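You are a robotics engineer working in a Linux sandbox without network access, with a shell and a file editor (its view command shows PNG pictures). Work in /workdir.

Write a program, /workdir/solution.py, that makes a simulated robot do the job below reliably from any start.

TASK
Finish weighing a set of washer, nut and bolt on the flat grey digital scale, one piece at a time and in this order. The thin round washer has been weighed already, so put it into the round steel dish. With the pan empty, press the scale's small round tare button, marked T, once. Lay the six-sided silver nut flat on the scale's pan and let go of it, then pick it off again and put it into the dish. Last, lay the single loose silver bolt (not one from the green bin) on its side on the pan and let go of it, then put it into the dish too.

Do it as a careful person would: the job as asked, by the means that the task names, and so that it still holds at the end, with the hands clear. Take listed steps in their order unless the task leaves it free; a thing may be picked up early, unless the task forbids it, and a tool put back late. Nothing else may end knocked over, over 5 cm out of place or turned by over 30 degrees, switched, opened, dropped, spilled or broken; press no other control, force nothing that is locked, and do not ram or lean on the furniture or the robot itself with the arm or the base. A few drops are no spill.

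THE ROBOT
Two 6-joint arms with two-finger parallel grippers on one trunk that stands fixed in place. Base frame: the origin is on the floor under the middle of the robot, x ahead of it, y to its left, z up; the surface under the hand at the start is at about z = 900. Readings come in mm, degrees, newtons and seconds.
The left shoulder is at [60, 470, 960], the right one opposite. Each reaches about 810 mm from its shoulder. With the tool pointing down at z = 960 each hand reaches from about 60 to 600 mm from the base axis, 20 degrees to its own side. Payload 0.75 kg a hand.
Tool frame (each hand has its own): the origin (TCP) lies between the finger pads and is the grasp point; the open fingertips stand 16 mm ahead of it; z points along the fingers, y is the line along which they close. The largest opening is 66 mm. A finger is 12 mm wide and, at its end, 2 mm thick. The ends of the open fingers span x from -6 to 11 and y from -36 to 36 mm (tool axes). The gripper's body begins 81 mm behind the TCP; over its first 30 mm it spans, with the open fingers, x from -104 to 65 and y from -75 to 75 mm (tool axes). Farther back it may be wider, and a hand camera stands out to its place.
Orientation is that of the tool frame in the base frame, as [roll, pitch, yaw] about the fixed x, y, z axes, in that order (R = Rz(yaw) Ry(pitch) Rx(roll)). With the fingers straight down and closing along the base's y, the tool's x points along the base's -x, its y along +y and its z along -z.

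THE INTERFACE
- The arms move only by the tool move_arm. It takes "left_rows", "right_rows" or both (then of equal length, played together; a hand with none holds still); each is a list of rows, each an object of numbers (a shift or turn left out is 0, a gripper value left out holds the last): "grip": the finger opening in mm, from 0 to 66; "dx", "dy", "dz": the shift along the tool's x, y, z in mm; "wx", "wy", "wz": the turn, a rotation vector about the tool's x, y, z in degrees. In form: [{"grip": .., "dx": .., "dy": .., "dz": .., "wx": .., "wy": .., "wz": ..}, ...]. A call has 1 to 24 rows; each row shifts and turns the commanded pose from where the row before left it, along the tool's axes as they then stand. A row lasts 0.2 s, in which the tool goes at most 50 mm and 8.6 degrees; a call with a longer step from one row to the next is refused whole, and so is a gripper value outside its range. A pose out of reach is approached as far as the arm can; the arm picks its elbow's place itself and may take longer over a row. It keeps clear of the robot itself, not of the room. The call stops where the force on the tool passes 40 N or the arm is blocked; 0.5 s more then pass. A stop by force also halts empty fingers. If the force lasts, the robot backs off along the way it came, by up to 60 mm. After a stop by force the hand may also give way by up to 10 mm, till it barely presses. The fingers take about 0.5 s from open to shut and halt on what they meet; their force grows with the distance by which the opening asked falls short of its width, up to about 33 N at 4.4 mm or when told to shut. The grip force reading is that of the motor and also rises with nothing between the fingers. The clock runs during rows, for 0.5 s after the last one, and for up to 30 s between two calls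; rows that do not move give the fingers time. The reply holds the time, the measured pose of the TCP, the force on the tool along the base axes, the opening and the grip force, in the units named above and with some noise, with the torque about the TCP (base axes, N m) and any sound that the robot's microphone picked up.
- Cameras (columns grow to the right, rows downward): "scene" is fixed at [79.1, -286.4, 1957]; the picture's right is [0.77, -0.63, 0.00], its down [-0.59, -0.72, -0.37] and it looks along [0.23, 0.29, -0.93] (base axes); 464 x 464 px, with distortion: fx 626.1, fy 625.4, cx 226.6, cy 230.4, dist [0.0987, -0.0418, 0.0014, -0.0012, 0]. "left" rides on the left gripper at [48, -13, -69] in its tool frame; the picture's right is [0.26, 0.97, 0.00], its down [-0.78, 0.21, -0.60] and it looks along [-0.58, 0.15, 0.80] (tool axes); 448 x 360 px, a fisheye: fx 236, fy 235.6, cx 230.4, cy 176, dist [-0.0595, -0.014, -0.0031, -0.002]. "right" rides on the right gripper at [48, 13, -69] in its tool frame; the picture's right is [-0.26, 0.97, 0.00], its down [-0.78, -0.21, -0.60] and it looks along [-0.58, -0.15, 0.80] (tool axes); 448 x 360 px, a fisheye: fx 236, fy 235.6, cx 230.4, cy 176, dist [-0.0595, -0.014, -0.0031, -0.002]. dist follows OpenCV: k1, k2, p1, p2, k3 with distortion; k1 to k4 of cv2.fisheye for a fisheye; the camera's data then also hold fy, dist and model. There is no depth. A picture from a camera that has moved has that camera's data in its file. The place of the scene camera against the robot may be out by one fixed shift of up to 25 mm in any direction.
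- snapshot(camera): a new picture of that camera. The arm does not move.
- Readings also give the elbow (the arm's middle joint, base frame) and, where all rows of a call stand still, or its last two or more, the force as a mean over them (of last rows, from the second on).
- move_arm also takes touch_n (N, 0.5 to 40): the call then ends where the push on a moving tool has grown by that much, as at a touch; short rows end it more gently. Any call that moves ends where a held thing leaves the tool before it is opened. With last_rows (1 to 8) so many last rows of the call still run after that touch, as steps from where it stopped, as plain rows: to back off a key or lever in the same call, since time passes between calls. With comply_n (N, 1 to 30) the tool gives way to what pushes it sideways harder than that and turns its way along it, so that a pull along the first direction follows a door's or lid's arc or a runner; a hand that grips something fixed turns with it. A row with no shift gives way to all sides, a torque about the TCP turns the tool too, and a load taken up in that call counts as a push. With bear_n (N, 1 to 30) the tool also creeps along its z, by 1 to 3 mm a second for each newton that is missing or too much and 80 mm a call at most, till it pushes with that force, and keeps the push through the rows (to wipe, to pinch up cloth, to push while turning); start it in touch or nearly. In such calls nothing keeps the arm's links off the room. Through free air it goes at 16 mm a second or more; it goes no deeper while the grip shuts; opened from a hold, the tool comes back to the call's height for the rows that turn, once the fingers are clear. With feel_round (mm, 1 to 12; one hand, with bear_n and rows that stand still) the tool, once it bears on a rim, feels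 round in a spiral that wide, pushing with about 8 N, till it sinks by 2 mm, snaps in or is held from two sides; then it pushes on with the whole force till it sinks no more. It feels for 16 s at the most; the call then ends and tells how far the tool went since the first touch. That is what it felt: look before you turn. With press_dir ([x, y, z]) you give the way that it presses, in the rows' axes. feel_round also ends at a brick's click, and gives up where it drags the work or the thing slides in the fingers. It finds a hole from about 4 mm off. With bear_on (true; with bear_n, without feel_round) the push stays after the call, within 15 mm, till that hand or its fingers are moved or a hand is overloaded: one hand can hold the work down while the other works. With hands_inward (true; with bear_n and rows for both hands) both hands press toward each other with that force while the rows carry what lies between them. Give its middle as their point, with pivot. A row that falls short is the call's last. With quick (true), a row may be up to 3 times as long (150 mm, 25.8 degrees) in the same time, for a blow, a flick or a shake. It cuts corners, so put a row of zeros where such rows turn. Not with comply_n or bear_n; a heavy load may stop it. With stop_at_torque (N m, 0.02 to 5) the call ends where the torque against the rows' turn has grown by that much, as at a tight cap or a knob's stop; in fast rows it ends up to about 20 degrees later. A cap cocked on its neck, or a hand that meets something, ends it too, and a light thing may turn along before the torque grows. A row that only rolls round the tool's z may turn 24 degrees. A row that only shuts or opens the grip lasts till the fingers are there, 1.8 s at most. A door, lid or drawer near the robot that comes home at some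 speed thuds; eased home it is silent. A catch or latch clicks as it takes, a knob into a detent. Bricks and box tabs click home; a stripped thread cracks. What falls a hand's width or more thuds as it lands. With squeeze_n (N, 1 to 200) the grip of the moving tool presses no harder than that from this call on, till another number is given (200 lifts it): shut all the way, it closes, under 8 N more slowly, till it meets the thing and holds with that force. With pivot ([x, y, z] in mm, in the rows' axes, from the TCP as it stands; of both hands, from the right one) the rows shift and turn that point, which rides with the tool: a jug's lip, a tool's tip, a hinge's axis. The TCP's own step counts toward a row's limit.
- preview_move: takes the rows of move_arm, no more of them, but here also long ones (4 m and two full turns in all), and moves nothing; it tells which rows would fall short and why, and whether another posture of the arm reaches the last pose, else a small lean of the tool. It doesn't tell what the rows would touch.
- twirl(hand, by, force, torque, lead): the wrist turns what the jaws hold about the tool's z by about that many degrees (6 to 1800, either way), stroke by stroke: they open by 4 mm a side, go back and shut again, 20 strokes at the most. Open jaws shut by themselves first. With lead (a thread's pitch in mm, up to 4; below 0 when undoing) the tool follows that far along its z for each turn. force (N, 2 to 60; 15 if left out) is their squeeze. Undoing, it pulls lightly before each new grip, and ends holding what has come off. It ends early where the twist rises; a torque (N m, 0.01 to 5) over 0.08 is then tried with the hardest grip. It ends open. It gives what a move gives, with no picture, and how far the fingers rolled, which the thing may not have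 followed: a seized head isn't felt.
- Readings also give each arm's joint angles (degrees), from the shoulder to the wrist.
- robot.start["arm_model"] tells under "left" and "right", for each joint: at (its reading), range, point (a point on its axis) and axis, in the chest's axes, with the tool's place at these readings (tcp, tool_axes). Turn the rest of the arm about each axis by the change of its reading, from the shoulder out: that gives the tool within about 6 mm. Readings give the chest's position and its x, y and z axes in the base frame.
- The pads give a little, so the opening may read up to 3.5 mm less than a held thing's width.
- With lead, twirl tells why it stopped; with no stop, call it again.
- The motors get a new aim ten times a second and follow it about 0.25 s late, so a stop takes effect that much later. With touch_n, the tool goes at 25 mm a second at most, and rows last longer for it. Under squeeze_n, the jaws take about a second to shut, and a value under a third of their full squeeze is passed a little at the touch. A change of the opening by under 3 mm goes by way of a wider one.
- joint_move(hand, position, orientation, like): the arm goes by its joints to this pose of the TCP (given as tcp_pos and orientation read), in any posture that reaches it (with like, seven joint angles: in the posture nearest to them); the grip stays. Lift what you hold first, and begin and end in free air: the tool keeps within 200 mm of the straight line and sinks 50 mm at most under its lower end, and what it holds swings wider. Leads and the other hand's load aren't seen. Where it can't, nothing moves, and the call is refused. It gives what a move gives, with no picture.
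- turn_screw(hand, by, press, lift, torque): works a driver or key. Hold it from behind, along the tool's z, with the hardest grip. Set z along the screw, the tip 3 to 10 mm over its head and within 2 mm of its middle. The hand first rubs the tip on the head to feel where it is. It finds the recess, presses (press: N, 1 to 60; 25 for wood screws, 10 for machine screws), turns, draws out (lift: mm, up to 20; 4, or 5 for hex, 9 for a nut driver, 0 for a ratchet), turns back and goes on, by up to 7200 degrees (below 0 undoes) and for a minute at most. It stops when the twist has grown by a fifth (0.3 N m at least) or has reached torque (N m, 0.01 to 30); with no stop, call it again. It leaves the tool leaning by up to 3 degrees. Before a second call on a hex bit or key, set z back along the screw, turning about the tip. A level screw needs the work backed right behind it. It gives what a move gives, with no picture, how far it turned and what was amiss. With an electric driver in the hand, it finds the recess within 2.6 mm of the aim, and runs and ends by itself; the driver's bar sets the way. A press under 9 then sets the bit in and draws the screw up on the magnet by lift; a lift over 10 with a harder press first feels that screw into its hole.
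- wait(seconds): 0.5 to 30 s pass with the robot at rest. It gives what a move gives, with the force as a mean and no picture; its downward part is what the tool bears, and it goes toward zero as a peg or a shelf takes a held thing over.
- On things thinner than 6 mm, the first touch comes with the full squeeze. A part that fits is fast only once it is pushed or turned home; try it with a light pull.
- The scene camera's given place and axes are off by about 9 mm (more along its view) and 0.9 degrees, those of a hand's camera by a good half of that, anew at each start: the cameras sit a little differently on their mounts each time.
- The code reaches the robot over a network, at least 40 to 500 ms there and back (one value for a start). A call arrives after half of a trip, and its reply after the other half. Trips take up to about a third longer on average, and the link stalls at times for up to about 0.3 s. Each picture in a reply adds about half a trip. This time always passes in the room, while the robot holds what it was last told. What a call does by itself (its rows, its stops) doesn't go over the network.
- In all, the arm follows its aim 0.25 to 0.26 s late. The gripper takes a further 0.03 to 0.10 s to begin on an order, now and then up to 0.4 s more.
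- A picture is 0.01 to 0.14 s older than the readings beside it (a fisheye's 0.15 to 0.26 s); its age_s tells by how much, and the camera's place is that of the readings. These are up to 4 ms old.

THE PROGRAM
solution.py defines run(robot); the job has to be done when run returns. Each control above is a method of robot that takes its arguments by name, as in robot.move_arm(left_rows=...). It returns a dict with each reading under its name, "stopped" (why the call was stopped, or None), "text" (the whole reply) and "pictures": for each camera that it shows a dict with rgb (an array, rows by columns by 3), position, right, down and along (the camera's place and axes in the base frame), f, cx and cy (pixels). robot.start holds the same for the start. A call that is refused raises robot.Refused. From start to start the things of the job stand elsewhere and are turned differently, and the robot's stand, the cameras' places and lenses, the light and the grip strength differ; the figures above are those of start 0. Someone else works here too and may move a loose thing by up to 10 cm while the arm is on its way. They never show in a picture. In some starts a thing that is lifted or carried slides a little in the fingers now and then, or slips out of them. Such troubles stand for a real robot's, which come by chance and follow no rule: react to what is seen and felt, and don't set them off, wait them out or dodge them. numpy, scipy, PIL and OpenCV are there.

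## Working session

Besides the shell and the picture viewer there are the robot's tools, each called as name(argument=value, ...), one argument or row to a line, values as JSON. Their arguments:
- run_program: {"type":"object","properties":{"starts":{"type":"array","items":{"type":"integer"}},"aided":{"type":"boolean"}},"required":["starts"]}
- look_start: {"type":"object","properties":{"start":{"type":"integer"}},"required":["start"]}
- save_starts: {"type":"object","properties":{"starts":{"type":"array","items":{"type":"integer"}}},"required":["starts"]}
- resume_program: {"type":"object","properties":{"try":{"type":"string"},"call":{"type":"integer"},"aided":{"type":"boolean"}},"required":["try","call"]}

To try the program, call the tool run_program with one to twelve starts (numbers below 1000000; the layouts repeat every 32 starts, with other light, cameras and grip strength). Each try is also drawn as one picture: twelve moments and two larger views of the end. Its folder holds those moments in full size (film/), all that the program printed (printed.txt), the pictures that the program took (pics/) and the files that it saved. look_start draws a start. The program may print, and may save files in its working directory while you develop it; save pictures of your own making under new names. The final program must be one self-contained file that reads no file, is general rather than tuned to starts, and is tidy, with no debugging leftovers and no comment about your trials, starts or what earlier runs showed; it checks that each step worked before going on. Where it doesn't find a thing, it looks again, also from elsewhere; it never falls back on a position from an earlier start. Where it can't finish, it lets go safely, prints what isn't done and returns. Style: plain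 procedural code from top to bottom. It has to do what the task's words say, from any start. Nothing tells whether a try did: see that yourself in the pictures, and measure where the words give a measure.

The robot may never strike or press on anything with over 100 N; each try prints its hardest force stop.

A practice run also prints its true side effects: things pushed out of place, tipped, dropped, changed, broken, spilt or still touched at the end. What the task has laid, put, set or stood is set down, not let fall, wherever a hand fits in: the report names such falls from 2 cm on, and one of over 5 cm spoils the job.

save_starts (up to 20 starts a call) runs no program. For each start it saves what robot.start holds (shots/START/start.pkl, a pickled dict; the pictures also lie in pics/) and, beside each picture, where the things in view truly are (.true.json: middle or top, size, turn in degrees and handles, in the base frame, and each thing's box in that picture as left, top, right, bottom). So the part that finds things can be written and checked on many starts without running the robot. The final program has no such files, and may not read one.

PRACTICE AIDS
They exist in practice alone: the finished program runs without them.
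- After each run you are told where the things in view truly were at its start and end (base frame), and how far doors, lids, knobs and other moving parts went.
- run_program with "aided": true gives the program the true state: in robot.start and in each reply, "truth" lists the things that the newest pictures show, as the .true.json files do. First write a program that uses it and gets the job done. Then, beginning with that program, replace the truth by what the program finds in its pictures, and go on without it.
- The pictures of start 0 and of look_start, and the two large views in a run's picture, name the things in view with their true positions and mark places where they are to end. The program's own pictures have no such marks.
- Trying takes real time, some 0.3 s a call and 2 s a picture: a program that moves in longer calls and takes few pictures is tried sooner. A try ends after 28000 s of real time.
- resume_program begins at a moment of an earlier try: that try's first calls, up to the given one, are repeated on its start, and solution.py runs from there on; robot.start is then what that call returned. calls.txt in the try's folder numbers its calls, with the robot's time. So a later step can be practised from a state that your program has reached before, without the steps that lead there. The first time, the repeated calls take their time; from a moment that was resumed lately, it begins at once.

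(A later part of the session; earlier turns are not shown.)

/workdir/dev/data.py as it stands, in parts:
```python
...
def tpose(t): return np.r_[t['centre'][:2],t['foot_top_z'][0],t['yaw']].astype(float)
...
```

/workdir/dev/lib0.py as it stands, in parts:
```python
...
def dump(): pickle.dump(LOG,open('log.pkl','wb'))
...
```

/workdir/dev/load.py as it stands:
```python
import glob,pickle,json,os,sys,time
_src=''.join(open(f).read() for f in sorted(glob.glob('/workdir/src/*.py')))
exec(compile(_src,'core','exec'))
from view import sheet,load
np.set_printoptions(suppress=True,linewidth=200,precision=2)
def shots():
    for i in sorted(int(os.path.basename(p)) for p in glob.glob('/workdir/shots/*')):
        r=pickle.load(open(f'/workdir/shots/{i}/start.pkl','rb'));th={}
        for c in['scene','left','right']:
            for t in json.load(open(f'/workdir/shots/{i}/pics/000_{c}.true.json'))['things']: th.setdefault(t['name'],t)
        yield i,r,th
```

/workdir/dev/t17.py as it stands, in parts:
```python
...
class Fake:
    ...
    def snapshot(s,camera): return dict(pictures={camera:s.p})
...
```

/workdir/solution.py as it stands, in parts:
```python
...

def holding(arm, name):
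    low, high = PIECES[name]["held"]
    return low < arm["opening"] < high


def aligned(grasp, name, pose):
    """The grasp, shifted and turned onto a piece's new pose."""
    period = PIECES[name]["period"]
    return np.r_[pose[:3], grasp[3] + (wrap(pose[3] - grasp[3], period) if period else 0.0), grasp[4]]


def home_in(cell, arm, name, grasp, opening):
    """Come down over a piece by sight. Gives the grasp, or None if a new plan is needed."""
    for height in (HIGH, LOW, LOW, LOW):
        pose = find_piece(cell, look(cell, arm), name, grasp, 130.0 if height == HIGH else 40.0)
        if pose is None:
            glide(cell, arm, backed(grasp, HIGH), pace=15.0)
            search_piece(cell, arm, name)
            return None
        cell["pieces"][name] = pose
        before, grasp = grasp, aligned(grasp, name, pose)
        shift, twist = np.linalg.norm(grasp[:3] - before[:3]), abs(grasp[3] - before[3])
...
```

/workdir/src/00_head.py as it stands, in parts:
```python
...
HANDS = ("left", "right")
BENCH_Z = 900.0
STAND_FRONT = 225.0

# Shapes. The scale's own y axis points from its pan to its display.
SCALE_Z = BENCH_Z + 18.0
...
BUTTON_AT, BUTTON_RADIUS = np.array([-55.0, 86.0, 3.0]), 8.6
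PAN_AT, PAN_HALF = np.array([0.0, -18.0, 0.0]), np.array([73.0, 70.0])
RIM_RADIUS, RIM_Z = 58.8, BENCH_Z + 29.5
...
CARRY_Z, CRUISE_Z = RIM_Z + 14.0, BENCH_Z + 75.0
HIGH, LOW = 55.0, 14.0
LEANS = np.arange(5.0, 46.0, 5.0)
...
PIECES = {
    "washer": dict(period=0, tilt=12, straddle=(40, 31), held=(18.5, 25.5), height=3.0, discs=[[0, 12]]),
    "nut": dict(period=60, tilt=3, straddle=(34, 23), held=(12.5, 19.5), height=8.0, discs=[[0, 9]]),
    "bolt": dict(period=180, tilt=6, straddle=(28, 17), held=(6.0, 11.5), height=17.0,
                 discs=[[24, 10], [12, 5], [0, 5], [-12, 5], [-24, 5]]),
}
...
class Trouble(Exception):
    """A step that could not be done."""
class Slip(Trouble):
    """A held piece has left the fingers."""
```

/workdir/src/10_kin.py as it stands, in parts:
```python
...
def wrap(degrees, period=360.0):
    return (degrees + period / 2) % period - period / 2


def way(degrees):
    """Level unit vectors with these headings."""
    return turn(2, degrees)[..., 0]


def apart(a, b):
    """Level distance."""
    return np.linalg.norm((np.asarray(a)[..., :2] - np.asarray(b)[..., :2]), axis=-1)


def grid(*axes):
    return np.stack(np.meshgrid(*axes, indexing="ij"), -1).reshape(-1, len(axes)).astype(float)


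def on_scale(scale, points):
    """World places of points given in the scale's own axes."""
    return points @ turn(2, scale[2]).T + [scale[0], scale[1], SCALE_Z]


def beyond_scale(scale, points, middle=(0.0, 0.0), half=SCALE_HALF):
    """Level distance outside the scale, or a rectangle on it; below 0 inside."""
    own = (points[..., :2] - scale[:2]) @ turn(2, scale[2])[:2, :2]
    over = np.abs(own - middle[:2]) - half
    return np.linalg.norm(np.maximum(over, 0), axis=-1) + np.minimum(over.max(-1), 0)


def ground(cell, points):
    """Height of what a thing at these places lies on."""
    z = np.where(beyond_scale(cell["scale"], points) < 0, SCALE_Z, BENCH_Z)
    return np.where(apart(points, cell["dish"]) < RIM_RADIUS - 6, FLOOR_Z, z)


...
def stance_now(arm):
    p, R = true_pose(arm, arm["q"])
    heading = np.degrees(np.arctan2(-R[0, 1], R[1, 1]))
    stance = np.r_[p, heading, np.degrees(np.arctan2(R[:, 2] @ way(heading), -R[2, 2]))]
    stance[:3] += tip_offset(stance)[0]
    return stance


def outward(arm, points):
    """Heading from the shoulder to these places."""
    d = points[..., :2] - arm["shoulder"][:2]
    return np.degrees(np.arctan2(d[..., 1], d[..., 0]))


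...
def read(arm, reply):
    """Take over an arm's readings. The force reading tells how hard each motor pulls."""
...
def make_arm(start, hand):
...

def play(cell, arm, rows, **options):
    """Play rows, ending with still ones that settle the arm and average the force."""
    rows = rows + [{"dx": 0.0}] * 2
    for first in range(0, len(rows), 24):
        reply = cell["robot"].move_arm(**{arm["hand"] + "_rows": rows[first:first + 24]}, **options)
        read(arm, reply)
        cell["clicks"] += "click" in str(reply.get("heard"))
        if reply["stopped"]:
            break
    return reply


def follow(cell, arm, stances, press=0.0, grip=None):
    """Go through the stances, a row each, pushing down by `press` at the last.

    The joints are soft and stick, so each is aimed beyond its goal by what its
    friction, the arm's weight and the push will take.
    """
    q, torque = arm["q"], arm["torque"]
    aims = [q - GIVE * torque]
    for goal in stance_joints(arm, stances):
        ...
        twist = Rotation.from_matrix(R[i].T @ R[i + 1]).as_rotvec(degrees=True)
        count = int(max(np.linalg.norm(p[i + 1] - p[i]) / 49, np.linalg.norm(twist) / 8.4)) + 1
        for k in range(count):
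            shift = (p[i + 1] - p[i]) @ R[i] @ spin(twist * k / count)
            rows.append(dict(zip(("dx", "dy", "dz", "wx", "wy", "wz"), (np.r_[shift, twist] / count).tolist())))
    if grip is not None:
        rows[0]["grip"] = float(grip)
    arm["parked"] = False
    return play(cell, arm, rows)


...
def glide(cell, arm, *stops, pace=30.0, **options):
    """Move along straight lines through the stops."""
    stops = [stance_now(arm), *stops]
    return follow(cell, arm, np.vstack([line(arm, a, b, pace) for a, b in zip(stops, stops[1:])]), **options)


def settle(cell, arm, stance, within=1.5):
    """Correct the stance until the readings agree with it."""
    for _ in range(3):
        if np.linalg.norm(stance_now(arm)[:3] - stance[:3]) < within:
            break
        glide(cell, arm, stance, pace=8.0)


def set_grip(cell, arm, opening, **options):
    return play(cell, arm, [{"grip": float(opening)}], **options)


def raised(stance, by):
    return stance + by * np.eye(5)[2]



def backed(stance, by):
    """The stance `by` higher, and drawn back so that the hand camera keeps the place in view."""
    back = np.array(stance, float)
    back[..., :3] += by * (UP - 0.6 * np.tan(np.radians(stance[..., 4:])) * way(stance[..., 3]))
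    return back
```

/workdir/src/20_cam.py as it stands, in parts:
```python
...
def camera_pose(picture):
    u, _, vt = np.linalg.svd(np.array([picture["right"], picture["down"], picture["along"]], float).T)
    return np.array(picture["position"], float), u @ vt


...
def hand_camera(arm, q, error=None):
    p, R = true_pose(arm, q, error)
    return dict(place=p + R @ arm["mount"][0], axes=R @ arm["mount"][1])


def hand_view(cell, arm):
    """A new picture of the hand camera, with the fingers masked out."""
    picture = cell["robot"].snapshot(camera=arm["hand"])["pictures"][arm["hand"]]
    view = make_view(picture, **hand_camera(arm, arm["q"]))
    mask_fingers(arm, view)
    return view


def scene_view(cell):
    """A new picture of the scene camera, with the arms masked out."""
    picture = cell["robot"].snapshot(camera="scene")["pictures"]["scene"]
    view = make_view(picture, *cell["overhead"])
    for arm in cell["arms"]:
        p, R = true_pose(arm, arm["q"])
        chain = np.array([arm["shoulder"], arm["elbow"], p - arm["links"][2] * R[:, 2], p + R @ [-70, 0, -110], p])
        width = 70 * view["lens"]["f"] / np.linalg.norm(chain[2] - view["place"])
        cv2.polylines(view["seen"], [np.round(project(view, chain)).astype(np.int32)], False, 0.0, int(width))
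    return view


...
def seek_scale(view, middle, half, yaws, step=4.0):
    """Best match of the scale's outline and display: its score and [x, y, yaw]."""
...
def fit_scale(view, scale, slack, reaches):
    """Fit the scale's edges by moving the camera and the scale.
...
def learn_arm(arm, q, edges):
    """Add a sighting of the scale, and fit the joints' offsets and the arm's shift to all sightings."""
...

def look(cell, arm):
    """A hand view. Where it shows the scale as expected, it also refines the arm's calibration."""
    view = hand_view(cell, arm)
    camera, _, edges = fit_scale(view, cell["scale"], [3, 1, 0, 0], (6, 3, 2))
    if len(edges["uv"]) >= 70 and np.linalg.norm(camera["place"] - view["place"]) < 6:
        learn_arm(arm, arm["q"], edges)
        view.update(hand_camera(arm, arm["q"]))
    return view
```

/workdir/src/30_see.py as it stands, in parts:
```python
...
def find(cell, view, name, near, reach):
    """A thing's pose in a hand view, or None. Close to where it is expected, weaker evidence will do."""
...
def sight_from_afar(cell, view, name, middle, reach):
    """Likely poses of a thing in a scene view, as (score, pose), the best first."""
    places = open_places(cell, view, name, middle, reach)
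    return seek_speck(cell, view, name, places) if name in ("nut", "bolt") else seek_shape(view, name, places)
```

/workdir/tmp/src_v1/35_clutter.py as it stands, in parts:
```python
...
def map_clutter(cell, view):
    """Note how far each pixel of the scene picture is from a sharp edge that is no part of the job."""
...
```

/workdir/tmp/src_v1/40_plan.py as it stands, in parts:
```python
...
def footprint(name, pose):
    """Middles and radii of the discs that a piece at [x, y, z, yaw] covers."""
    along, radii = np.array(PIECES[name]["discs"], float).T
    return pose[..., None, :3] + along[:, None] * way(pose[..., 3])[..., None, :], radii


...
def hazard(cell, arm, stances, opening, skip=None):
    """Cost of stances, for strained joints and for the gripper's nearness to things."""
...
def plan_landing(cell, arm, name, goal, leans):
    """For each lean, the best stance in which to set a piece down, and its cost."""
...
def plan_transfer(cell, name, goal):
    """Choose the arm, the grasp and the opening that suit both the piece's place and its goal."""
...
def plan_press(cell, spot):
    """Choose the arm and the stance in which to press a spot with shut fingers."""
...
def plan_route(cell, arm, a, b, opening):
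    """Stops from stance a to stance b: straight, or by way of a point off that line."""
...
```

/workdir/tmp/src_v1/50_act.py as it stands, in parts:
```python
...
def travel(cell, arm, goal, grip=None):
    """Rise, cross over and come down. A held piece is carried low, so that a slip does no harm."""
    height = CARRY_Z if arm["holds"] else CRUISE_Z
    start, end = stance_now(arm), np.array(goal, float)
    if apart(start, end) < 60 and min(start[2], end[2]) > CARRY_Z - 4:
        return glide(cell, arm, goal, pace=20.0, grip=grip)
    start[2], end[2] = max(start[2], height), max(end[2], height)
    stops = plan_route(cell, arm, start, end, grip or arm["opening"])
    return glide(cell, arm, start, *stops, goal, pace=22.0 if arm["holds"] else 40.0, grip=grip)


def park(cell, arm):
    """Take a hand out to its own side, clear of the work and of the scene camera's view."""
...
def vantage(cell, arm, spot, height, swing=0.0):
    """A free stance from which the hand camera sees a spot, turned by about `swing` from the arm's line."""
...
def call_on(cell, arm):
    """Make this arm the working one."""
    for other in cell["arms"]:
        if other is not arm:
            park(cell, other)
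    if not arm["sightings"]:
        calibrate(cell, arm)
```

View /workdir/tmp/a.png

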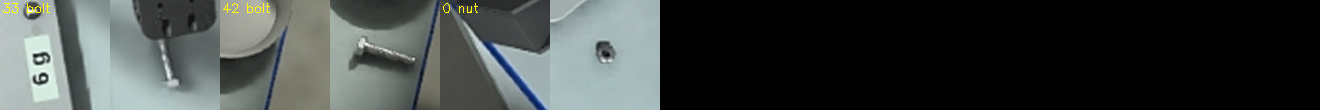

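View /workdir/tmp/b.png

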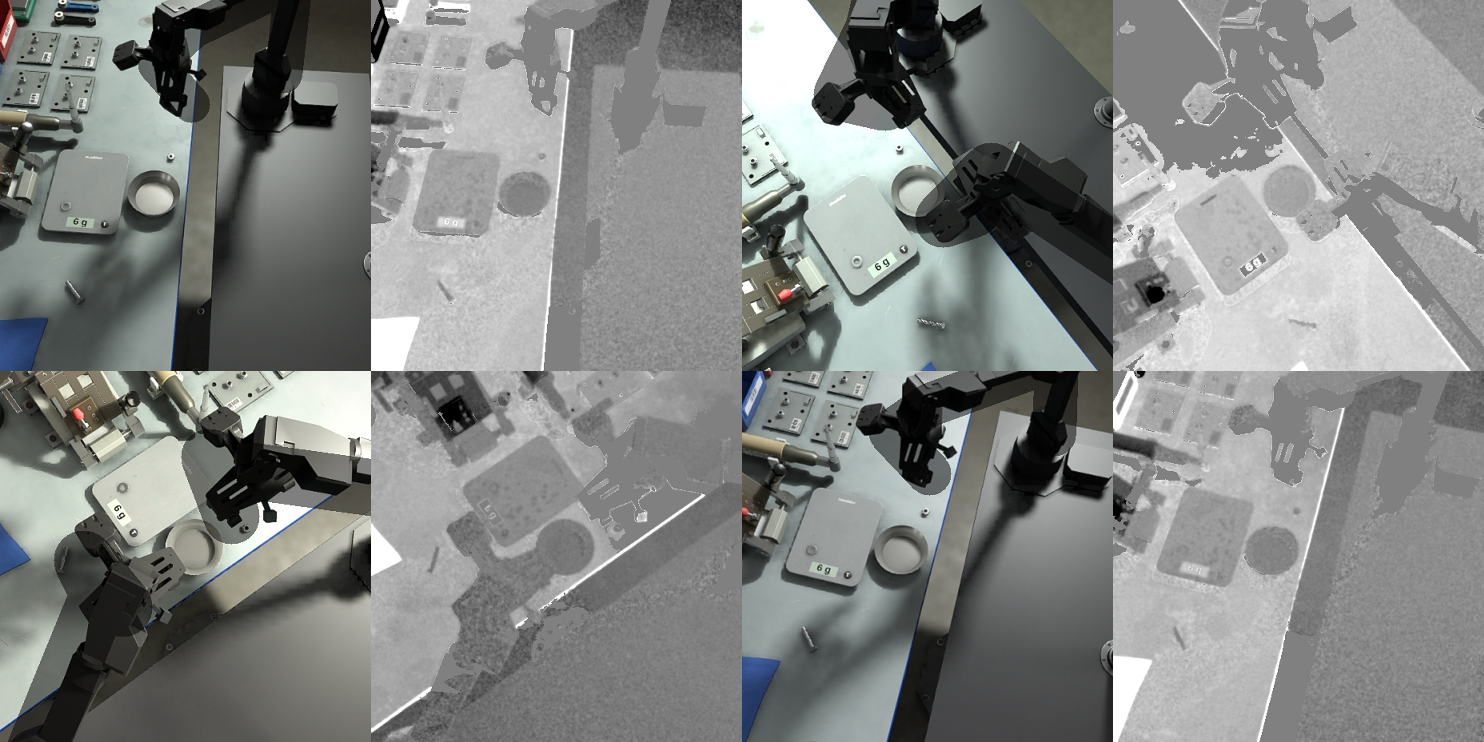

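```bash
cd /workdir/dev; cat > t19.py <<'EOF'
from data import *
for i,r,th in shots():
    if i in (0,):
        S=tpose(th['digital scale'])
        for n,t in th.items():
            if 'centre' in t and apart(np.array(t['centre']),S)<480: print(n,(np.array(t['centre'])-[S[0],S[1],0]).round(),t.get('size'),t.get('foot_top_z'),t.get('yaw'))
EOF
python3 t19.py
```

```text
washer [ -9. -65. 919.] [24.0, 24.0, 3.0] [918.0, 921.0] -98.0
steel parts dish [-178.  -46.  915.] [120.0, 117.0, 29.0] [900.0, 929.0] -177.0
digital scale tare button [-55.  86. 919.] None None None
nut [ -54. -162.  904.] [19.0, 16.0, 8.0] [900.0, 908.0] 138.0
bolt [-201.  162.  909.] [58.0, 20.0, 17.0] [900.0, 917.0] 65.0
digital scale [  0.   0. 909.] [170.0, 220.0, 18.0] [900.0, 918.0] 180.0
beige nutrunner bit [  51. -169. 1003.] None None None
work bench fixture clamp [ 157.    3. 1013.] None None None
```

```bash
cd /workdir; sed -i 's/width = 70 \*/width = 90 */' src/20_cam.py; python3 - <<'EOF'
p='/workdir/src/10_kin.py'; s=open(p).read()
a=s.index('def play(cell'); b=s.index('def follow(')
s=s[:a]+'''def holding(arm, name):
    low, high = PIECES[name]["held"]
    return low < arm["opening"] < high


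def play(cell, arm, rows):
    """Play rows, ending with still ones that settle the arm and average the force."""
    rows = rows + [{"dx": 0.0}] * 2
    for first in range(0, len(rows), 24):
        reply = cell["robot"].move_arm(**{arm["hand"] + "_rows": rows[first:first + 24]})
        cell["clicks"] += "click" in str(reply.get("heard"))
        read(arm, cell["robot"].wait(seconds=1.0) if reply["stopped"] else reply)
        if arm["holds"] and not holding(arm, arm["holds"]):
            name, arm["holds"] = arm["holds"], None
            cell["pieces"][name] = under_hand(cell, arm)
            raise Slip("the %s slipped from the fingers" % name)
        if reply["stopped"]:
            raise Trouble("the %s hand was stopped (%s)" % (arm["hand"], reply["stopped"]))


'''+s[b:]
s=s.replace("    return play(cell, arm, rows)\n","    play(cell, arm, rows)\n")
s=s.replace("    return follow(cell, arm, np.vstack","    follow(cell, arm, np.vstack")
s=s.replace('''def set_grip(cell, arm, opening, **options):
    return play(cell, arm, [{"grip": float(opening)}], **options)
''','''def set_grip(cell, arm, opening):
    play(cell, arm, [{"grip": float(opening)}])
''')
s=s.replace('''def outward(arm, points):''','''def under_hand(cell, arm):
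    """The pose [x, y, z, yaw] of a piece that lies straight under the grasp."""
    here = stance_now(arm)
    return np.r_[here[:2], ground(cell, here), here[3]]


def outward(arm, points):''')
s=s.replace("np.eye(5)[2]\n\n\n\n","np.eye(5)[2]\n\n\n")
open(p,'w').write(s)

p='/workdir/src/20_cam.py'; s=open(p).read()
a=s.index('def look(cell')
s=s[:a]+'''def look(cell, arm):
    """A hand view. Where it shows the scale as expected, it also refines the arm's calibration;
    where it clearly shows the scale in another place, that place is taken over."""
    view = hand_view(cell, arm)
    camera, _, edges = fit_scale(view, cell["scale"], [3, 1, 0, 0], (6, 3, 2))
    view["scale edges"] = len(edges["uv"]) * (np.linalg.norm(camera["place"] - view["place"]) < 6)
    if view["scale edges"] >= 70:
        learn_arm(arm, arm["q"], edges)
        view.update(hand_camera(arm, arm["q"]))
    elif beyond_scale(cell["scale"], stance_now(arm)) < 0:
        guess = seek_scale(view, cell["scale"], 20, cell["scale"][2] + np.arange(-45, 46, 3))[1]
        _, scale, edges = fit_scale(view, guess, [1, 0.3, 10, 5], (8, 4, 2))
        if len(edges["uv"]) >= max(60, 2 * view["scale edges"]):
            cell["scale"], view["scale edges"] = scale, len(edges["uv"])
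    return view
'''
open(p,'w').write(s)

p='/workdir/src/50_act.py'; s=open(p).read()
s=s.replace('''        return glide(cell, arm, goal, pace=20.0, grip=grip)
    start[2], end[2] = max(start[2], height), max(end[2], height)
    stops = plan_route(cell, arm, start, end, grip or arm["opening"])
    return glide(''','''        glide(cell, arm, goal, pace=20.0, grip=grip)
        return
    start[2], end[2] = max(start[2], height), max(end[2], height)
    stops = plan_route(cell, arm, start, end, grip or arm["opening"])
    glide(''')
s+='''

# ---------------------------------------------------------------- looking for things

def locate_scale(cell):
    """Find the scale in the scene picture, which also corrects that camera, or else with a hand camera."""
    yaws = np.arange(0, 360, 4)
    view = scene_view(cell)
    slack = [1, 0.1, 30, 10] if "scale" in cell else [8, 0.4, 30, 10]
    view, scale, edges = fit_scale(view, seek_scale(view, WORK_MIDDLE, [150, 350], yaws)[1], slack, (5, 3, 2))
    if len(edges["uv"]) >= 90:
        cell["scale"], cell["overhead"] = scale, (view["place"], view["axes"])
        return
    for arm in cell["arms"]:
        for side in (0.3, 0.0):
            stance = np.r_[WORK_MIDDLE[0] - 110, side * arm["shoulder"][1], BENCH_Z + 190, 0.0, 20.0]
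            stance[3] = 0.6 * outward(arm, stance)
            glide(cell, arm, stance, pace=40.0)
            view = hand_view(cell, arm)
            guess = seek_scale(view, WORK_MIDDLE, [150, 250], yaws)[1]
            _, scale, edges = fit_scale(view, guess, [15, 4, 30, 10], (12, 8, 4, 2))
            if len(edges["uv"]) >= 90:
                park(cell, arm)
                cell["scale"] = scale
                return
        park(cell, arm)
    raise Trouble("the scale wasn't found")


def glance(cell, name, spot, height, swing=0.0):
    """Look for a thing round a spot, with the hand that gets there more easily. Gives its pose or None."""
    options = []
    for arm in cell["arms"]:
        stance = vantage(cell, arm, np.r_[spot[:2], BENCH_Z + 10], height, swing)
        options.append((hazard(cell, arm, stance[None], 66.0)[0] + 3.0 * arm["parked"], arm, stance))
    cost, arm, stance = min(options, key=lambda option: option[0])
    if cost > 25:
        return None
    call_on(cell, arm)
    travel(cell, arm, stance, grip=66.0)
    return find(cell, look(cell, arm), name, spot, 140.0)


def search(cell, name, last):
    """Look for a thing round its last place, then where the scene camera suggests, then all over the bench."""
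    for height, swing in ((70, 0), (100, 45)):
        pose = glance(cell, name, last, height, swing)
        if pose is not None:
            return pose
    for arm in cell["arms"]:
        park(cell, arm)
    hints = sight_from_afar(cell, scene_view(cell), name, cell["scale"], 450.0)
    hints.sort(key=lambda hint: 0.001 * max(apart(hint[1], last), 110) - hint[0])
    sweep = grid(cell["scale"][0] + np.array([-160, -40]), cell["scale"][1] + np.arange(-360, 361, 120), [BENCH_Z])
    for spot in [pose for _, pose in hints[:3]] + list(sweep[np.argsort(apart(sweep, last))]):
        pose = glance(cell, name, spot, 75, -15)
        if pose is not None:
            return pose
    raise Trouble("the %s wasn't found" % name)


def survey(cell):
    """With both hands out of the way, map the scale, the dish, the pieces not yet seen, and the rest."""
    for arm in cell["arms"]:
        park(cell, arm)
    locate_scale(cell)
    view, pan = scene_view(cell), on_scale(cell["scale"], PAN_AT)
    hints = sight_from_afar(cell, view, "dish", pan, 400.0)
    dish_is_clear = bool(hints) and hints[0][0] > 0.32
    cell["dish"] = hints[0][1][:3] if dish_is_clear else np.r_[pan[0] - 170, pan[1], BENCH_Z]
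    for name, reach in (("washer", 100.0), ("bolt", 450.0), ("nut", 450.0)):
        if name not in cell["pieces"]:
            hints = sight_from_afar(cell, view, name, pan, reach)
            cell["pieces"][name] = hints[0][1] if hints else np.r_[pan, 0.0]
    map_clutter(cell, view)
    if not dish_is_clear:
        cell["dish"] = search(cell, "dish", cell["dish"])[:3]
'''
open(p,'w').write(s)
p='/workdir/src/00_head.py'; s=open(p).read()
s=s.replace("STAND_FRONT = 225.0\n","STAND_FRONT = 225.0\nWORK_MIDDLE = np.array([450.0, 0.0])\n")
open(p,'w').write(s)
EOF
cat > src/60_job.py <<'EOF'


# ---------------------------------------------------------------- the steps of the job

def aligned(grasp, name, pose):
    """The grasp, shifted and turned onto a piece's new pose."""
    period = PIECES[name]["period"]
    return np.r_[pose[:3], grasp[3] + (wrap(pose[3] - grasp[3], period) if period else 0.0), grasp[4]]


def home_in(cell, arm, name, grasp, opening):
    """Come down over a piece by sight. Gives the grasp, or None if a new plan is needed."""
    for height in (HIGH, LOW, LOW, LOW):
        pose = find(cell, look(cell, arm), name, grasp, 130.0 if height == HIGH else 40.0)
        if pose is None and height == HIGH:
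            cell["pieces"][name] = search(cell, name, cell["pieces"][name])
        if pose is None:
            cell["failed"].append(grasp)
            return None
        cell["pieces"][name] = pose
        before, grasp = grasp, aligned(grasp, name, pose)
        shift, twist = np.linalg.norm(grasp[:3] - before[:3]), abs(grasp[3] - before[3])
        if shift > 15 or twist > 15:
            return None
        if height == LOW and shift < 3 and twist < 8:
            break
        glide(cell, arm, backed(grasp, LOW), pace=15.0, grip=opening)
        settle(cell, arm, backed(grasp, LOW), within=3.0)
    return grasp


def pick_up(cell, arm, name, grasp, opening):
    """Grasp a piece and lift it. Tells whether it is held."""
    call_on(cell, arm)
    travel(cell, arm, backed(grasp, HIGH), grip=66.0)
    grasp = home_in(cell, arm, name, grasp, opening)
    if grasp is None:
        return False
    glide(cell, arm, raised(grasp, 6), grasp, pace=7.0, press=2.5)
    set_grip(cell, arm, 0.0)
    if not holding(arm, name):
        cell["failed"].append(grasp)
        let_go(cell, arm, opening)
        return False
    arm["holds"], arm["grasp"] = name, grasp
    glide(cell, arm, raised(grasp, CARRY_Z - grasp[2]), pace=14.0)
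    return True


def let_go(cell, arm, opening):
    """Open the fingers a little and draw them up and back."""
    arm["holds"] = None
    set_grip(cell, arm, opening)
    here = stance_now(arm)
    foot = raised(here, ground(cell, here) - here[2])
    glide(cell, arm, raised(here, max(CARRY_Z - 4 - here[2], 0)), backed(foot, HIGH), pace=18.0)


def choose_landing(cell, arm, goal):
    """Where to set the held piece down, and the stance over that place.

    A change of lean dips one end of the piece, so both are raised by that much.
    """
    name, lean = arm["holds"], arm["grasp"][4]
    stances, costs = plan_landing(cell, arm, name, goal, LEANS)
    landing = stances[np.argmin(costs + ((LEANS - lean) / PIECES[name]["tilt"]) ** 2)]
    dip = np.sum(PIECES[name]["discs"][0]) * abs(np.sin(np.radians(landing[4] - lean)))
    return raised(landing, dip), raised(landing, CARRY_Z + dip - landing[2])


def approach_dish(cell, arm):
    """Carry the piece over the dish and see where that stands; failing that, draw aside for the scene camera."""
    for _ in range(3):
        over = choose_landing(cell, arm, "dish")[1]
        over[:2] = (cell["dish"] - 15 * way(over[3]))[:2]
        travel(cell, arm, over)
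        pose = find(cell, look(cell, arm), "dish", cell["dish"], 130.0)
        if pose is None:
            break
        shift, cell["dish"] = apart(pose, cell["dish"]), pose[:3]
        if shift < 20:
            return
    travel(cell, arm, raised(arm["grasp"], CARRY_Z - arm["grasp"][2]))
    hints = sight_from_afar(cell, scene_view(cell), "dish", cell["dish"], 150.0)
    if not hints or hints[0][0] < 0.3:
        raise Trouble("the dish wasn't found")
    cell["dish"] = hints[0][1][:3]


def approach_pan(cell, arm):
    """Carry the piece over the pan and see that the scale still stands there."""
    travel(cell, arm, choose_landing(cell, arm, "pan")[1])
    if look(cell, arm)["scale edges"] < 18:
        raise Trouble("the scale isn't where it was")


def lay_down(cell, arm, landing, over):
    """Lower the held piece and let go. The dish is light and would be dragged along, so it isn't pressed on."""
    name = arm["holds"]
    if np.abs(wrap(stance_now(arm) - over)).max() > 5:
        travel(cell, arm, over)
    glide(cell, arm, raised(landing, 9), pace=10.0)
    if apart(landing, cell["dish"]) < RIM_RADIUS:
        glide(cell, arm, raised(landing, 2.5), pace=5.0)
    else:
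        glide(cell, arm, landing, pace=5.0, press=0.5)
    cell["pieces"][name] = under_hand(cell, arm)
    let_go(cell, arm, PIECES[name]["straddle"][1] + 3)


def lies_at(cell, name, goal):
    middles, radii = footprint(name, cell["pieces"][name])
    if goal == "dish":
        return apart(middles, cell["dish"]).max() < RIM_RADIUS - 6
    return (beyond_scale(cell["scale"], middles, PAN_AT, PAN_HALF) + radii).max() < 0


def move_piece(cell, name, goal):
    """Bring a piece onto the pan or into the dish, and see that it lies there."""
    for _ in range(12):
        arm, grasp, opening = plan_transfer(cell, name, goal)
        try:
            if not pick_up(cell, arm, name, grasp, opening):
                continue
            (approach_pan if goal == "pan" else approach_dish)(cell, arm)
            lay_down(cell, arm, *choose_landing(cell, arm, goal))
            laid = True
        except Slip:
            let_go(cell, arm, PIECES[name]["straddle"][1])
            laid = False
        except Trouble:
            cell["failed"].append(grasp)
            raise
        cell["robot"].wait(seconds=2.0 if goal == "pan" else 0.5)
        expected, view = cell["pieces"][name], look(cell, arm)
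        dish = find(cell, view, "dish", cell["dish"], 30.0) if goal == "dish" else None
        if dish is not None:
            cell["dish"] = dish[:3]
        pose = find(cell, view, name, expected, 40.0 if laid else 130.0)
        if pose is None and laid and dish is not None:
            pose = expected
        cell["pieces"][name] = search(cell, name, expected) if pose is None else pose
        if lies_at(cell, name, goal):
            cell["failed"] = []
            return
    raise Trouble("the %s could not be brought to the %s" % (name, goal))


def press_tare(cell):
    """Press the tare button until it has clicked once."""
    for force in (6.0, 7.5, 9.0, 12.0):
        if cell["tared"]:
            return
        scale = cell["scale"]
        arm, stance = plan_press(cell, on_scale(scale, BUTTON_AT))
        call_on(cell, arm)
        travel(cell, arm, backed(stance, HIGH), grip=66.0)
        if look(cell, arm)["scale edges"] < 50:
            raise Trouble("the scale isn't where it was")
        if cell["scale"] is not scale:
            continue
        glide(cell, arm, raised(stance, LOW), pace=15.0, grip=0.0)
        if look(cell, arm)["scale edges"] < 18 or cell["scale"] is not scale:
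            continue
        settle(cell, arm, raised(stance, LOW), within=2.5)
        cell["clicks"] = 0
        try:
            glide(cell, arm, stance, pace=7.0, press=force)
            glide(cell, arm, raised(stance, 25), backed(stance, HIGH), pace=25.0)
        finally:
            cell["tared"] = cell["clicks"] > 0
    if not cell["tared"]:
        raise Trouble("the tare button didn't click")


def stand_down(cell):
    """Lay what a hand still holds back where it was taken from, and take both hands clear."""
    for arm in cell["arms"] * 2:
        try:
            if arm["holds"]:
                lay_down(cell, arm, arm["grasp"], raised(arm["grasp"], CARRY_Z - arm["grasp"][2]))
            park(cell, arm)
        except (Trouble, cell["robot"].Refused) as trouble:
            print("While clearing the hands: %s." % trouble)


def run(robot):
    cell = dict(robot=robot, arms=[make_arm(robot.start, hand) for hand in HANDS], pieces={}, failed=[], clicks=0,
                tared=False, overhead=camera_pose(robot.start["pictures"]["scene"]))
    steps = [("washer", "dish"), ("tare", "button"), ("nut", "pan"), ("nut", "dish"), ("bolt", "pan"), ("bolt", "dish")]
    for _ in range(4):
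        try:
            survey(cell)
            while steps:
                if steps[0][0] == "tare":
                    press_tare(cell)
                else:
                    move_piece(cell, *steps[0])
                steps.pop(0)
        except (Trouble, robot.Refused) as trouble:
            print("Trouble: %s." % trouble)
        stand_down(cell)
        if not steps:
            print("Done: the washer, the nut and the bolt lie in the dish.")
            return
    print("Not done: %s." % ", ".join("press tare" if name == "tare" else "%s to the %s" % (name, goal)
                                      for name, goal in steps))
EOF
cat > dev/wrap.py <<'EOF'


# ======== development harness (not part of the final program)
import pickle as _pickle, traceback as _tb
LOG = []
NOTES = []
STATE = dict(truth={}, cell=None, tag='')
def note(*a, loud=False):
    t = ' '.join(['%6.1f' % STATE.get('time', 0)] + [str(np.round(x, 2 if abs(np.max(x)) < 1 else 1).tolist() if isinstance(x, (np.ndarray, float)) else x) for x in a])
    NOTES.append(t)
    if loud: print(t)
class Spy:
    def __init__(self, robot):
        self.r = robot; self.start = robot.start; self.Refused = robot.Refused; self.n = 0
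        self.keep('start', robot.start, {})
    def keep(self, name, r, k):
        for t in r.get('truth') or []: STATE['truth'][t['name']] = t
        STATE['time'] = r.get('time', STATE.get('time', 0))
        d = {a: b for a, b in r.items() if a != 'text' or name != 'snapshot'}
        d['pictures'] = {c: dict(p) for c, p in (r.get('pictures') or {}).items()} if name in ('start', 'snapshot') else {}
        cell = STATE['cell']; st = None
        if cell and d['pictures']:
            st = dict(scale=cell.get('scale'), dish=cell.get('dish'), overhead=cell.get('overhead'), pieces={a: b.copy() for a, b in cell.get('pieces', {}).items()},
                      arms={a['hand']: {x: y for x, y in a.items() if x != 'sightings'} for a in cell['arms']})
        LOG.append((name, d, dict(n=self.n, tag=STATE['tag'], state=st, args=k)))
        if r.get('stopped'): note('STOPPED', self.n, r['stopped'], loud=True)
        if r.get('heard'): note('SOUND', self.n, r['heard'], loud='click' not in str(r['heard']))
    def __getattr__(self, name):
        f = getattr(self.r, name)
        def g(**k):
            r = f(**k); self.n += 1; self.keep(name, r, k); return r
        return g
def _trace(name, show=None, tag=True):
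    f = globals()[name]
    def g(*a, **k):
        old = STATE['tag']; label = ' '.join([name] + [x for x in a if isinstance(x, str)])
        if tag: STATE['tag'] = label
        if a and isinstance(a[0], dict) and 'arms' in a[0]: STATE['cell'] = a[0]
        try: r = f(*a, **k)
        except Slip as e:
            if name == 'play': note('SLIP', old, e, loud=True)
            raise
        finally: STATE['tag'] = old
        if show: show(label, a, r)
        return r
    globals()[name] = g
_g0 = glide
def glide(cell, arm, *stops, **k):
    _g0(cell, arm, *stops, **k); off = stance_now(arm) - stops[-1]; off[3] = wrap(off[3])
    LOG[-1][2].update(off=off, goal=stops[-1], held=arm['holds'], press=k.get('press', 0), hand=arm['hand'])
def _hits(l, a, r): STATE.setdefault('hits', []).append([(round(float(s), 2), p) for s, p in r[:2]])
def _found(l, a, r):
    hits = STATE.pop('hits', [])
    LOG[-1][2].setdefault('finds', []).append((a[2], np.array(a[3]), r, hits, {k: a[1][k] for k in ('place', 'axes')}))
    note(l, '#%d' % LOG[-1][2]['n'], 'in', STATE['tag'], 'NONE' if r is None else 'd %.1f' % apart(r, a[3]), [[h[0] for h in x] for x in hits], loud=r is None or apart(r, a[3]) > 20)
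def _afar(l, a, r): STATE.pop('hits', 0); note(l, [(round(float(s), 2), p.round().tolist()) for s, p in r[:2]])
_trace('play', tag=False)
_trace('seek_shape', _hits, False); _trace('find', _found, False); _trace('sight_from_afar', _afar, False)
_trace('look', lambda l, a, r: note('look #%d' % LOG[-1][2]['n'], r['scale edges']), False)
_trace('plan_transfer', lambda l, a, r: note(l, r[0]['hand'], r[1], r[2]))
_trace('plan_press', lambda l, a, r: note(l, r[0]['hand'], r[1]))
_trace('calibrate', lambda l, a, r: note(l, a[1]['hand'], a[1]['error'], len(a[1]['sightings'])))
_trace('pick_up', lambda l, a, r: note(l, 'held %.1f' % a[1]['opening'] if r else 'again'))
_trace('move_piece', lambda l, a, r: note(l, 'done'))
_trace('search', lambda l, a, r: note(l, r, loud=True))
_trace('locate_scale', lambda l, a, r: note(l, a[0]['scale']))
for _n in ('home_in', 'press_tare', 'survey', 'approach_dish', 'approach_pan', 'lay_down', 'stand_down'): _trace(_n)
_run = run
def run(robot):
    try:
        spy = Spy(robot); _run(spy); STATE['tag'] = 'end'; spy.snapshot(camera='scene')
    except Exception: print(_tb.format_exc())
    finally:
        _pickle.dump(LOG, open('log.pkl', 'wb')); open('notes.txt', 'w').write('\n'.join(NOTES) + '\n')
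EOF
dev/build.sh dev/wrap.py
```

```text
1446 solution.py
```

run_program(
  starts=[0,2],
)

```text
start 0: the program ran to its end; ended at 360 s after 161 calls; force stops 0; side effects: none; picture: runs/011_start0/film.png
truly, at the start (base frame, mm): washer middle [471.0, -65.0, 919.0], turned -98.0 degrees; steel parts dish middle [302.0, -46.0, 915.0], turned -177.0 degrees; digital scale tare button middle [425.0, 86.0, 919.0], slid to -0.0 (shut 0.0, open 2.0); nut middle [426.0, -162.0, 904.0], turned 138.0 degrees; digital scale pan top [480.0, -18.0, 918.0], turned 180.0 degrees; bolt middle [279.0, 162.0, 909.0], turned 65.0 degrees; digital scale middle [480.0, 0.0, 909.0], turned 180.0 degrees; rubber stamp middle [560.0, -790.0, 939.0], turned 0.0 degrees; link arm middle [617.0, -680.0, 907.0], turned 0.0 degrees; link arm middle [617.0, -625.0, 907.0], turned 0.0 degrees; beige nutrunner bit middle [531.0, -169.0, 1003.0], turned to 0.0 degrees (shut 0.0, open 360.0); ink pad middle [580.0, -910.0, 908.0], turned 0.0 degrees; work bench fixture clamp middle [637.0, 3.0, 1013.0], turned to 31.0 degrees (shut 0.0, open 95.0); silver link arm bush middle [660.0, -680.0, 920.0], slid to 0.0 (shut 0.0, open 10.0); link arm middle [617.0, -570.0, 907.0], turned 0.0 degrees; blue link arm bush middle [660.0, -625.0, 920.0], slid to 0.0 (shut 0.0, open 10.0)
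truly, at the end (base frame, mm): washer middle [313.0, -24.0, 905.0], turned -47.0 degrees; steel parts dish middle [302.0, -46.0, 915.0], turned -177.0 degrees; digital scale tare button middle [425.0, 87.0, 919.0], slid to -0.0 (shut 0.0, open 2.0); nut middle [293.0, -42.0, 908.0], turned -149.0 degrees; digital scale pan top [480.0, -17.0, 918.0], turned 180.0 degrees; bolt middle [307.0, -65.0, 913.0], turned 28.0 degrees; latch plate middle [576.0, -450.0, 906.0], turned 0.0 degrees; link arm middle [617.0, -570.0, 907.0], turned 0.0 degrees; link arm middle [617.0, -625.0, 907.0], turned 0.0 degrees; link arm middle [617.0, -680.0, 907.0], turned 0.0 degrees; rubber stamp middle [560.0, -790.0, 939.0], turned 0.0 degrees; black link arm bush middle [660.0, -570.0, 920.0], slid to 0.0 (shut 0.0, open 10.0); blue link arm bush middle [660.0, -625.0, 920.0], slid to 0.0 (shut 0.0, open 10.0); silver link arm bush middle [660.0, -680.0, 920.0], slid to 0.0 (shut 0.0, open 10.0); microfibre cloth middle [676.0, 461.0, 903.0]; latch plate right screw middle [585.0, -320.0, 915.0], turned to 0.0 degrees (shut 0.0, open 1080.0)
truly, parts that move: digital scale tare button slides from 0 (shut) to 2 (open) mm: -0 at the start, -0 to 2 on the way, -0 at the end; beige nutrunner bit turns from 0 (shut) to 360 (open) degrees: 0 at the start, 0 to 0 on the way, -0 at the end; work bench fixture clamp turns from 0 (shut) to 95 (open) degrees: 31 at the start, 31 to 31 on the way, 31 at the end; silver link arm bush slides from 0 (shut) to 10 (open) mm: 0 at the start, 0 to 0 on the way, 0 at the end; blue link arm bush slides from 0 (shut) to 10 (open) mm: 0 at the start, 0 to 0 on the way, 0 at the end; tester on key slides from 0 (shut) to 2 (open) mm: -0 at the start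, -0 to -0 on the way, -0 at the end; latch plate right screw turns from 0 (shut) to 1080 (open) degrees: 0 at the start, 0 to 0 on the way, 0 at the end; latch plate left screw turns from 0 (shut) to 1080 (open) degrees: 0 at the start, 0 to 0 on the way, 0 at the end
 144.5 find nut #65 in home_in nut d 20.2 [[0.31, -0.0], [0.48, 0.38]]
 172.5 find nut #76 in home_in nut d 34.5 [[0.03, -0.03], [0.47, 0.42]]
 189.5 find nut #83 in home_in nut NONE [[0.15], [0.27, 0.23]]
 196.1 find nut #85 in search nut NONE [[0.14], [0.18, 0.14]]
 201.4 find nut #87 in search nut NONE [[0.06], [0.13, 0.12]]
 213.9 find nut #91 in search nut NONE [[0.1], [0.14, 0.13]]
 219.3 find nut #93 in search nut NONE [[0.09], [0.19, 0.13]]
 226.3 search nut [404.2, -160.8, 900.0, 21.0]
Done: the washer, the nut and the bolt lie in the dish.

start 2: the program ran to its end; ended at 303 s after 135 calls; force stops 0; side effects: none; picture: runs/011_start2/film.png
truly, at the start (base frame, mm): washer middle [463.0, 36.0, 919.0], turned -26.0 degrees; steel parts dish middle [304.0, 49.0, 915.0], turned 171.0 degrees; digital scale tare button middle [425.0, 86.0, 919.0], slid to -0.0 (shut 0.0, open 2.0); nut middle [286.0, -140.0, 904.0], turned 32.0 degrees; digital scale pan top [480.0, -18.0, 918.0], turned 180.0 degrees; bolt middle [445.0, 227.0, 909.0], turned -98.0 degrees; beige nutrunner bit middle [531.0, -169.0, 1003.0], turned to 0.0 degrees (shut 0.0, open 360.0); digital scale middle [480.0, 0.0, 909.0], turned 180.0 degrees; work bench fixture clamp middle [637.0, 3.0, 1013.0], turned to 31.0 degrees (shut 0.0, open 95.0); latch plate left screw middle [585.0, -280.0, 915.0], turned to 0.0 degrees (shut 0.0, open 1080.0); latch plate middle [571.0, -300.0, 906.0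], turned 0.0 degrees; latch plate right screw middle [585.0, -320.0, 915.0], turned to 0.0 degrees (shut 0.0, open 1080.0)
truly, at the end (base frame, mm): washer middle [317.0, 73.0, 905.0], turned -14.0 degrees; steel parts dish middle [304.0, 49.0, 915.0], turned 171.0 degrees; digital scale tare button middle [426.0, 86.0, 919.0], slid to -0.0 (shut 0.0, open 2.0); nut middle [292.0, 68.0, 908.0], turned 60.0 degrees; digital scale pan top [480.0, -18.0, 918.0], turned 180.0 degrees; bolt middle [289.0, 41.0, 909.0], turned 121.0 degrees; latch plate middle [576.0, -450.0, 906.0], turned 0.0 degrees; link arm middle [617.0, -570.0, 907.0], turned 0.0 degrees; link arm middle [617.0, -625.0, 907.0], turned 0.0 degrees; link arm middle [617.0, -680.0, 907.0], turned 0.0 degrees; rubber stamp middle [560.0, -790.0, 939.0], turned 0.0 degrees; black link arm bush middle [660.0, -570.0, 920.0], slid to 0.0 (shut 0.0, open 10.0); blue link arm bush middle [660.0, -625.0, 920.0], slid to 0.0 (shut 0.0, open 10.0); latch plate right screw middle [585.0, -320.0, 915.0], turned to 0.0 degrees (shut 0.0, open 1080.0); silver link arm bush middle [660.0, -680.0, 920.0], slid to 0.0 (shut 0.0, open 10.0); latch plate middle [571.0, -300.0, 906.0], turned 0.0 degrees
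truly, parts that move: digital scale tare button slides from 0 (shut) to 2 (open) mm: -0 at the start, -0 to 2 on the way, -0 at the end; beige nutrunner bit turns from 0 (shut) to 360 (open) degrees: 0 at the start, 0 to 0 on the way, 0 at the end; work bench fixture clamp turns from 0 (shut) to 95 (open) degrees: 31 at the start, 31 to 31 on the way, 31 at the end; latch plate left screw turns from 0 (shut) to 1080 (open) degrees: 0 at the start, 0 to 0 on the way, 0 at the end; latch plate right screw turns from 0 (shut) to 1080 (open) degrees: 0 at the start, 0 to 0 on the way, 0 at the end; tester on key slides from 0 (shut) to 2 (open) mm: -0 at the start, -0 to -0 on the way, -0 at the end; tester zero key slides from 0 (shut) to 2 (open) mm: -0 at the start, -0 to -0 on the way, -0 at the end; blue link arm bush slides from 0 (shut) to 10 (open) mm: 0 at the start, 0 to 0 on the way, 0 at the end
 171.7 find bolt #79 in home_in bolt NONE [[0.0], [0.13, 0.12]]
 178.5 find bolt #81 in search bolt NONE [[-0.0], [0.33, 0.2]]
 184.1 find bolt #83 in search bolt NONE [[0.0], [0.27, 0.21]]
 195.7 search bolt [426.4, 286.0, 900.0, 83.7]
 220.3 STOPPED 96 stopped in row 17 (left hand): the held thing left the tool; the commanded pose is now the measured one
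 222.1 SLIP approach_pan the bolt slipped from the fingers
Done: the washer, the nut and the bolt lie in the dish.
```

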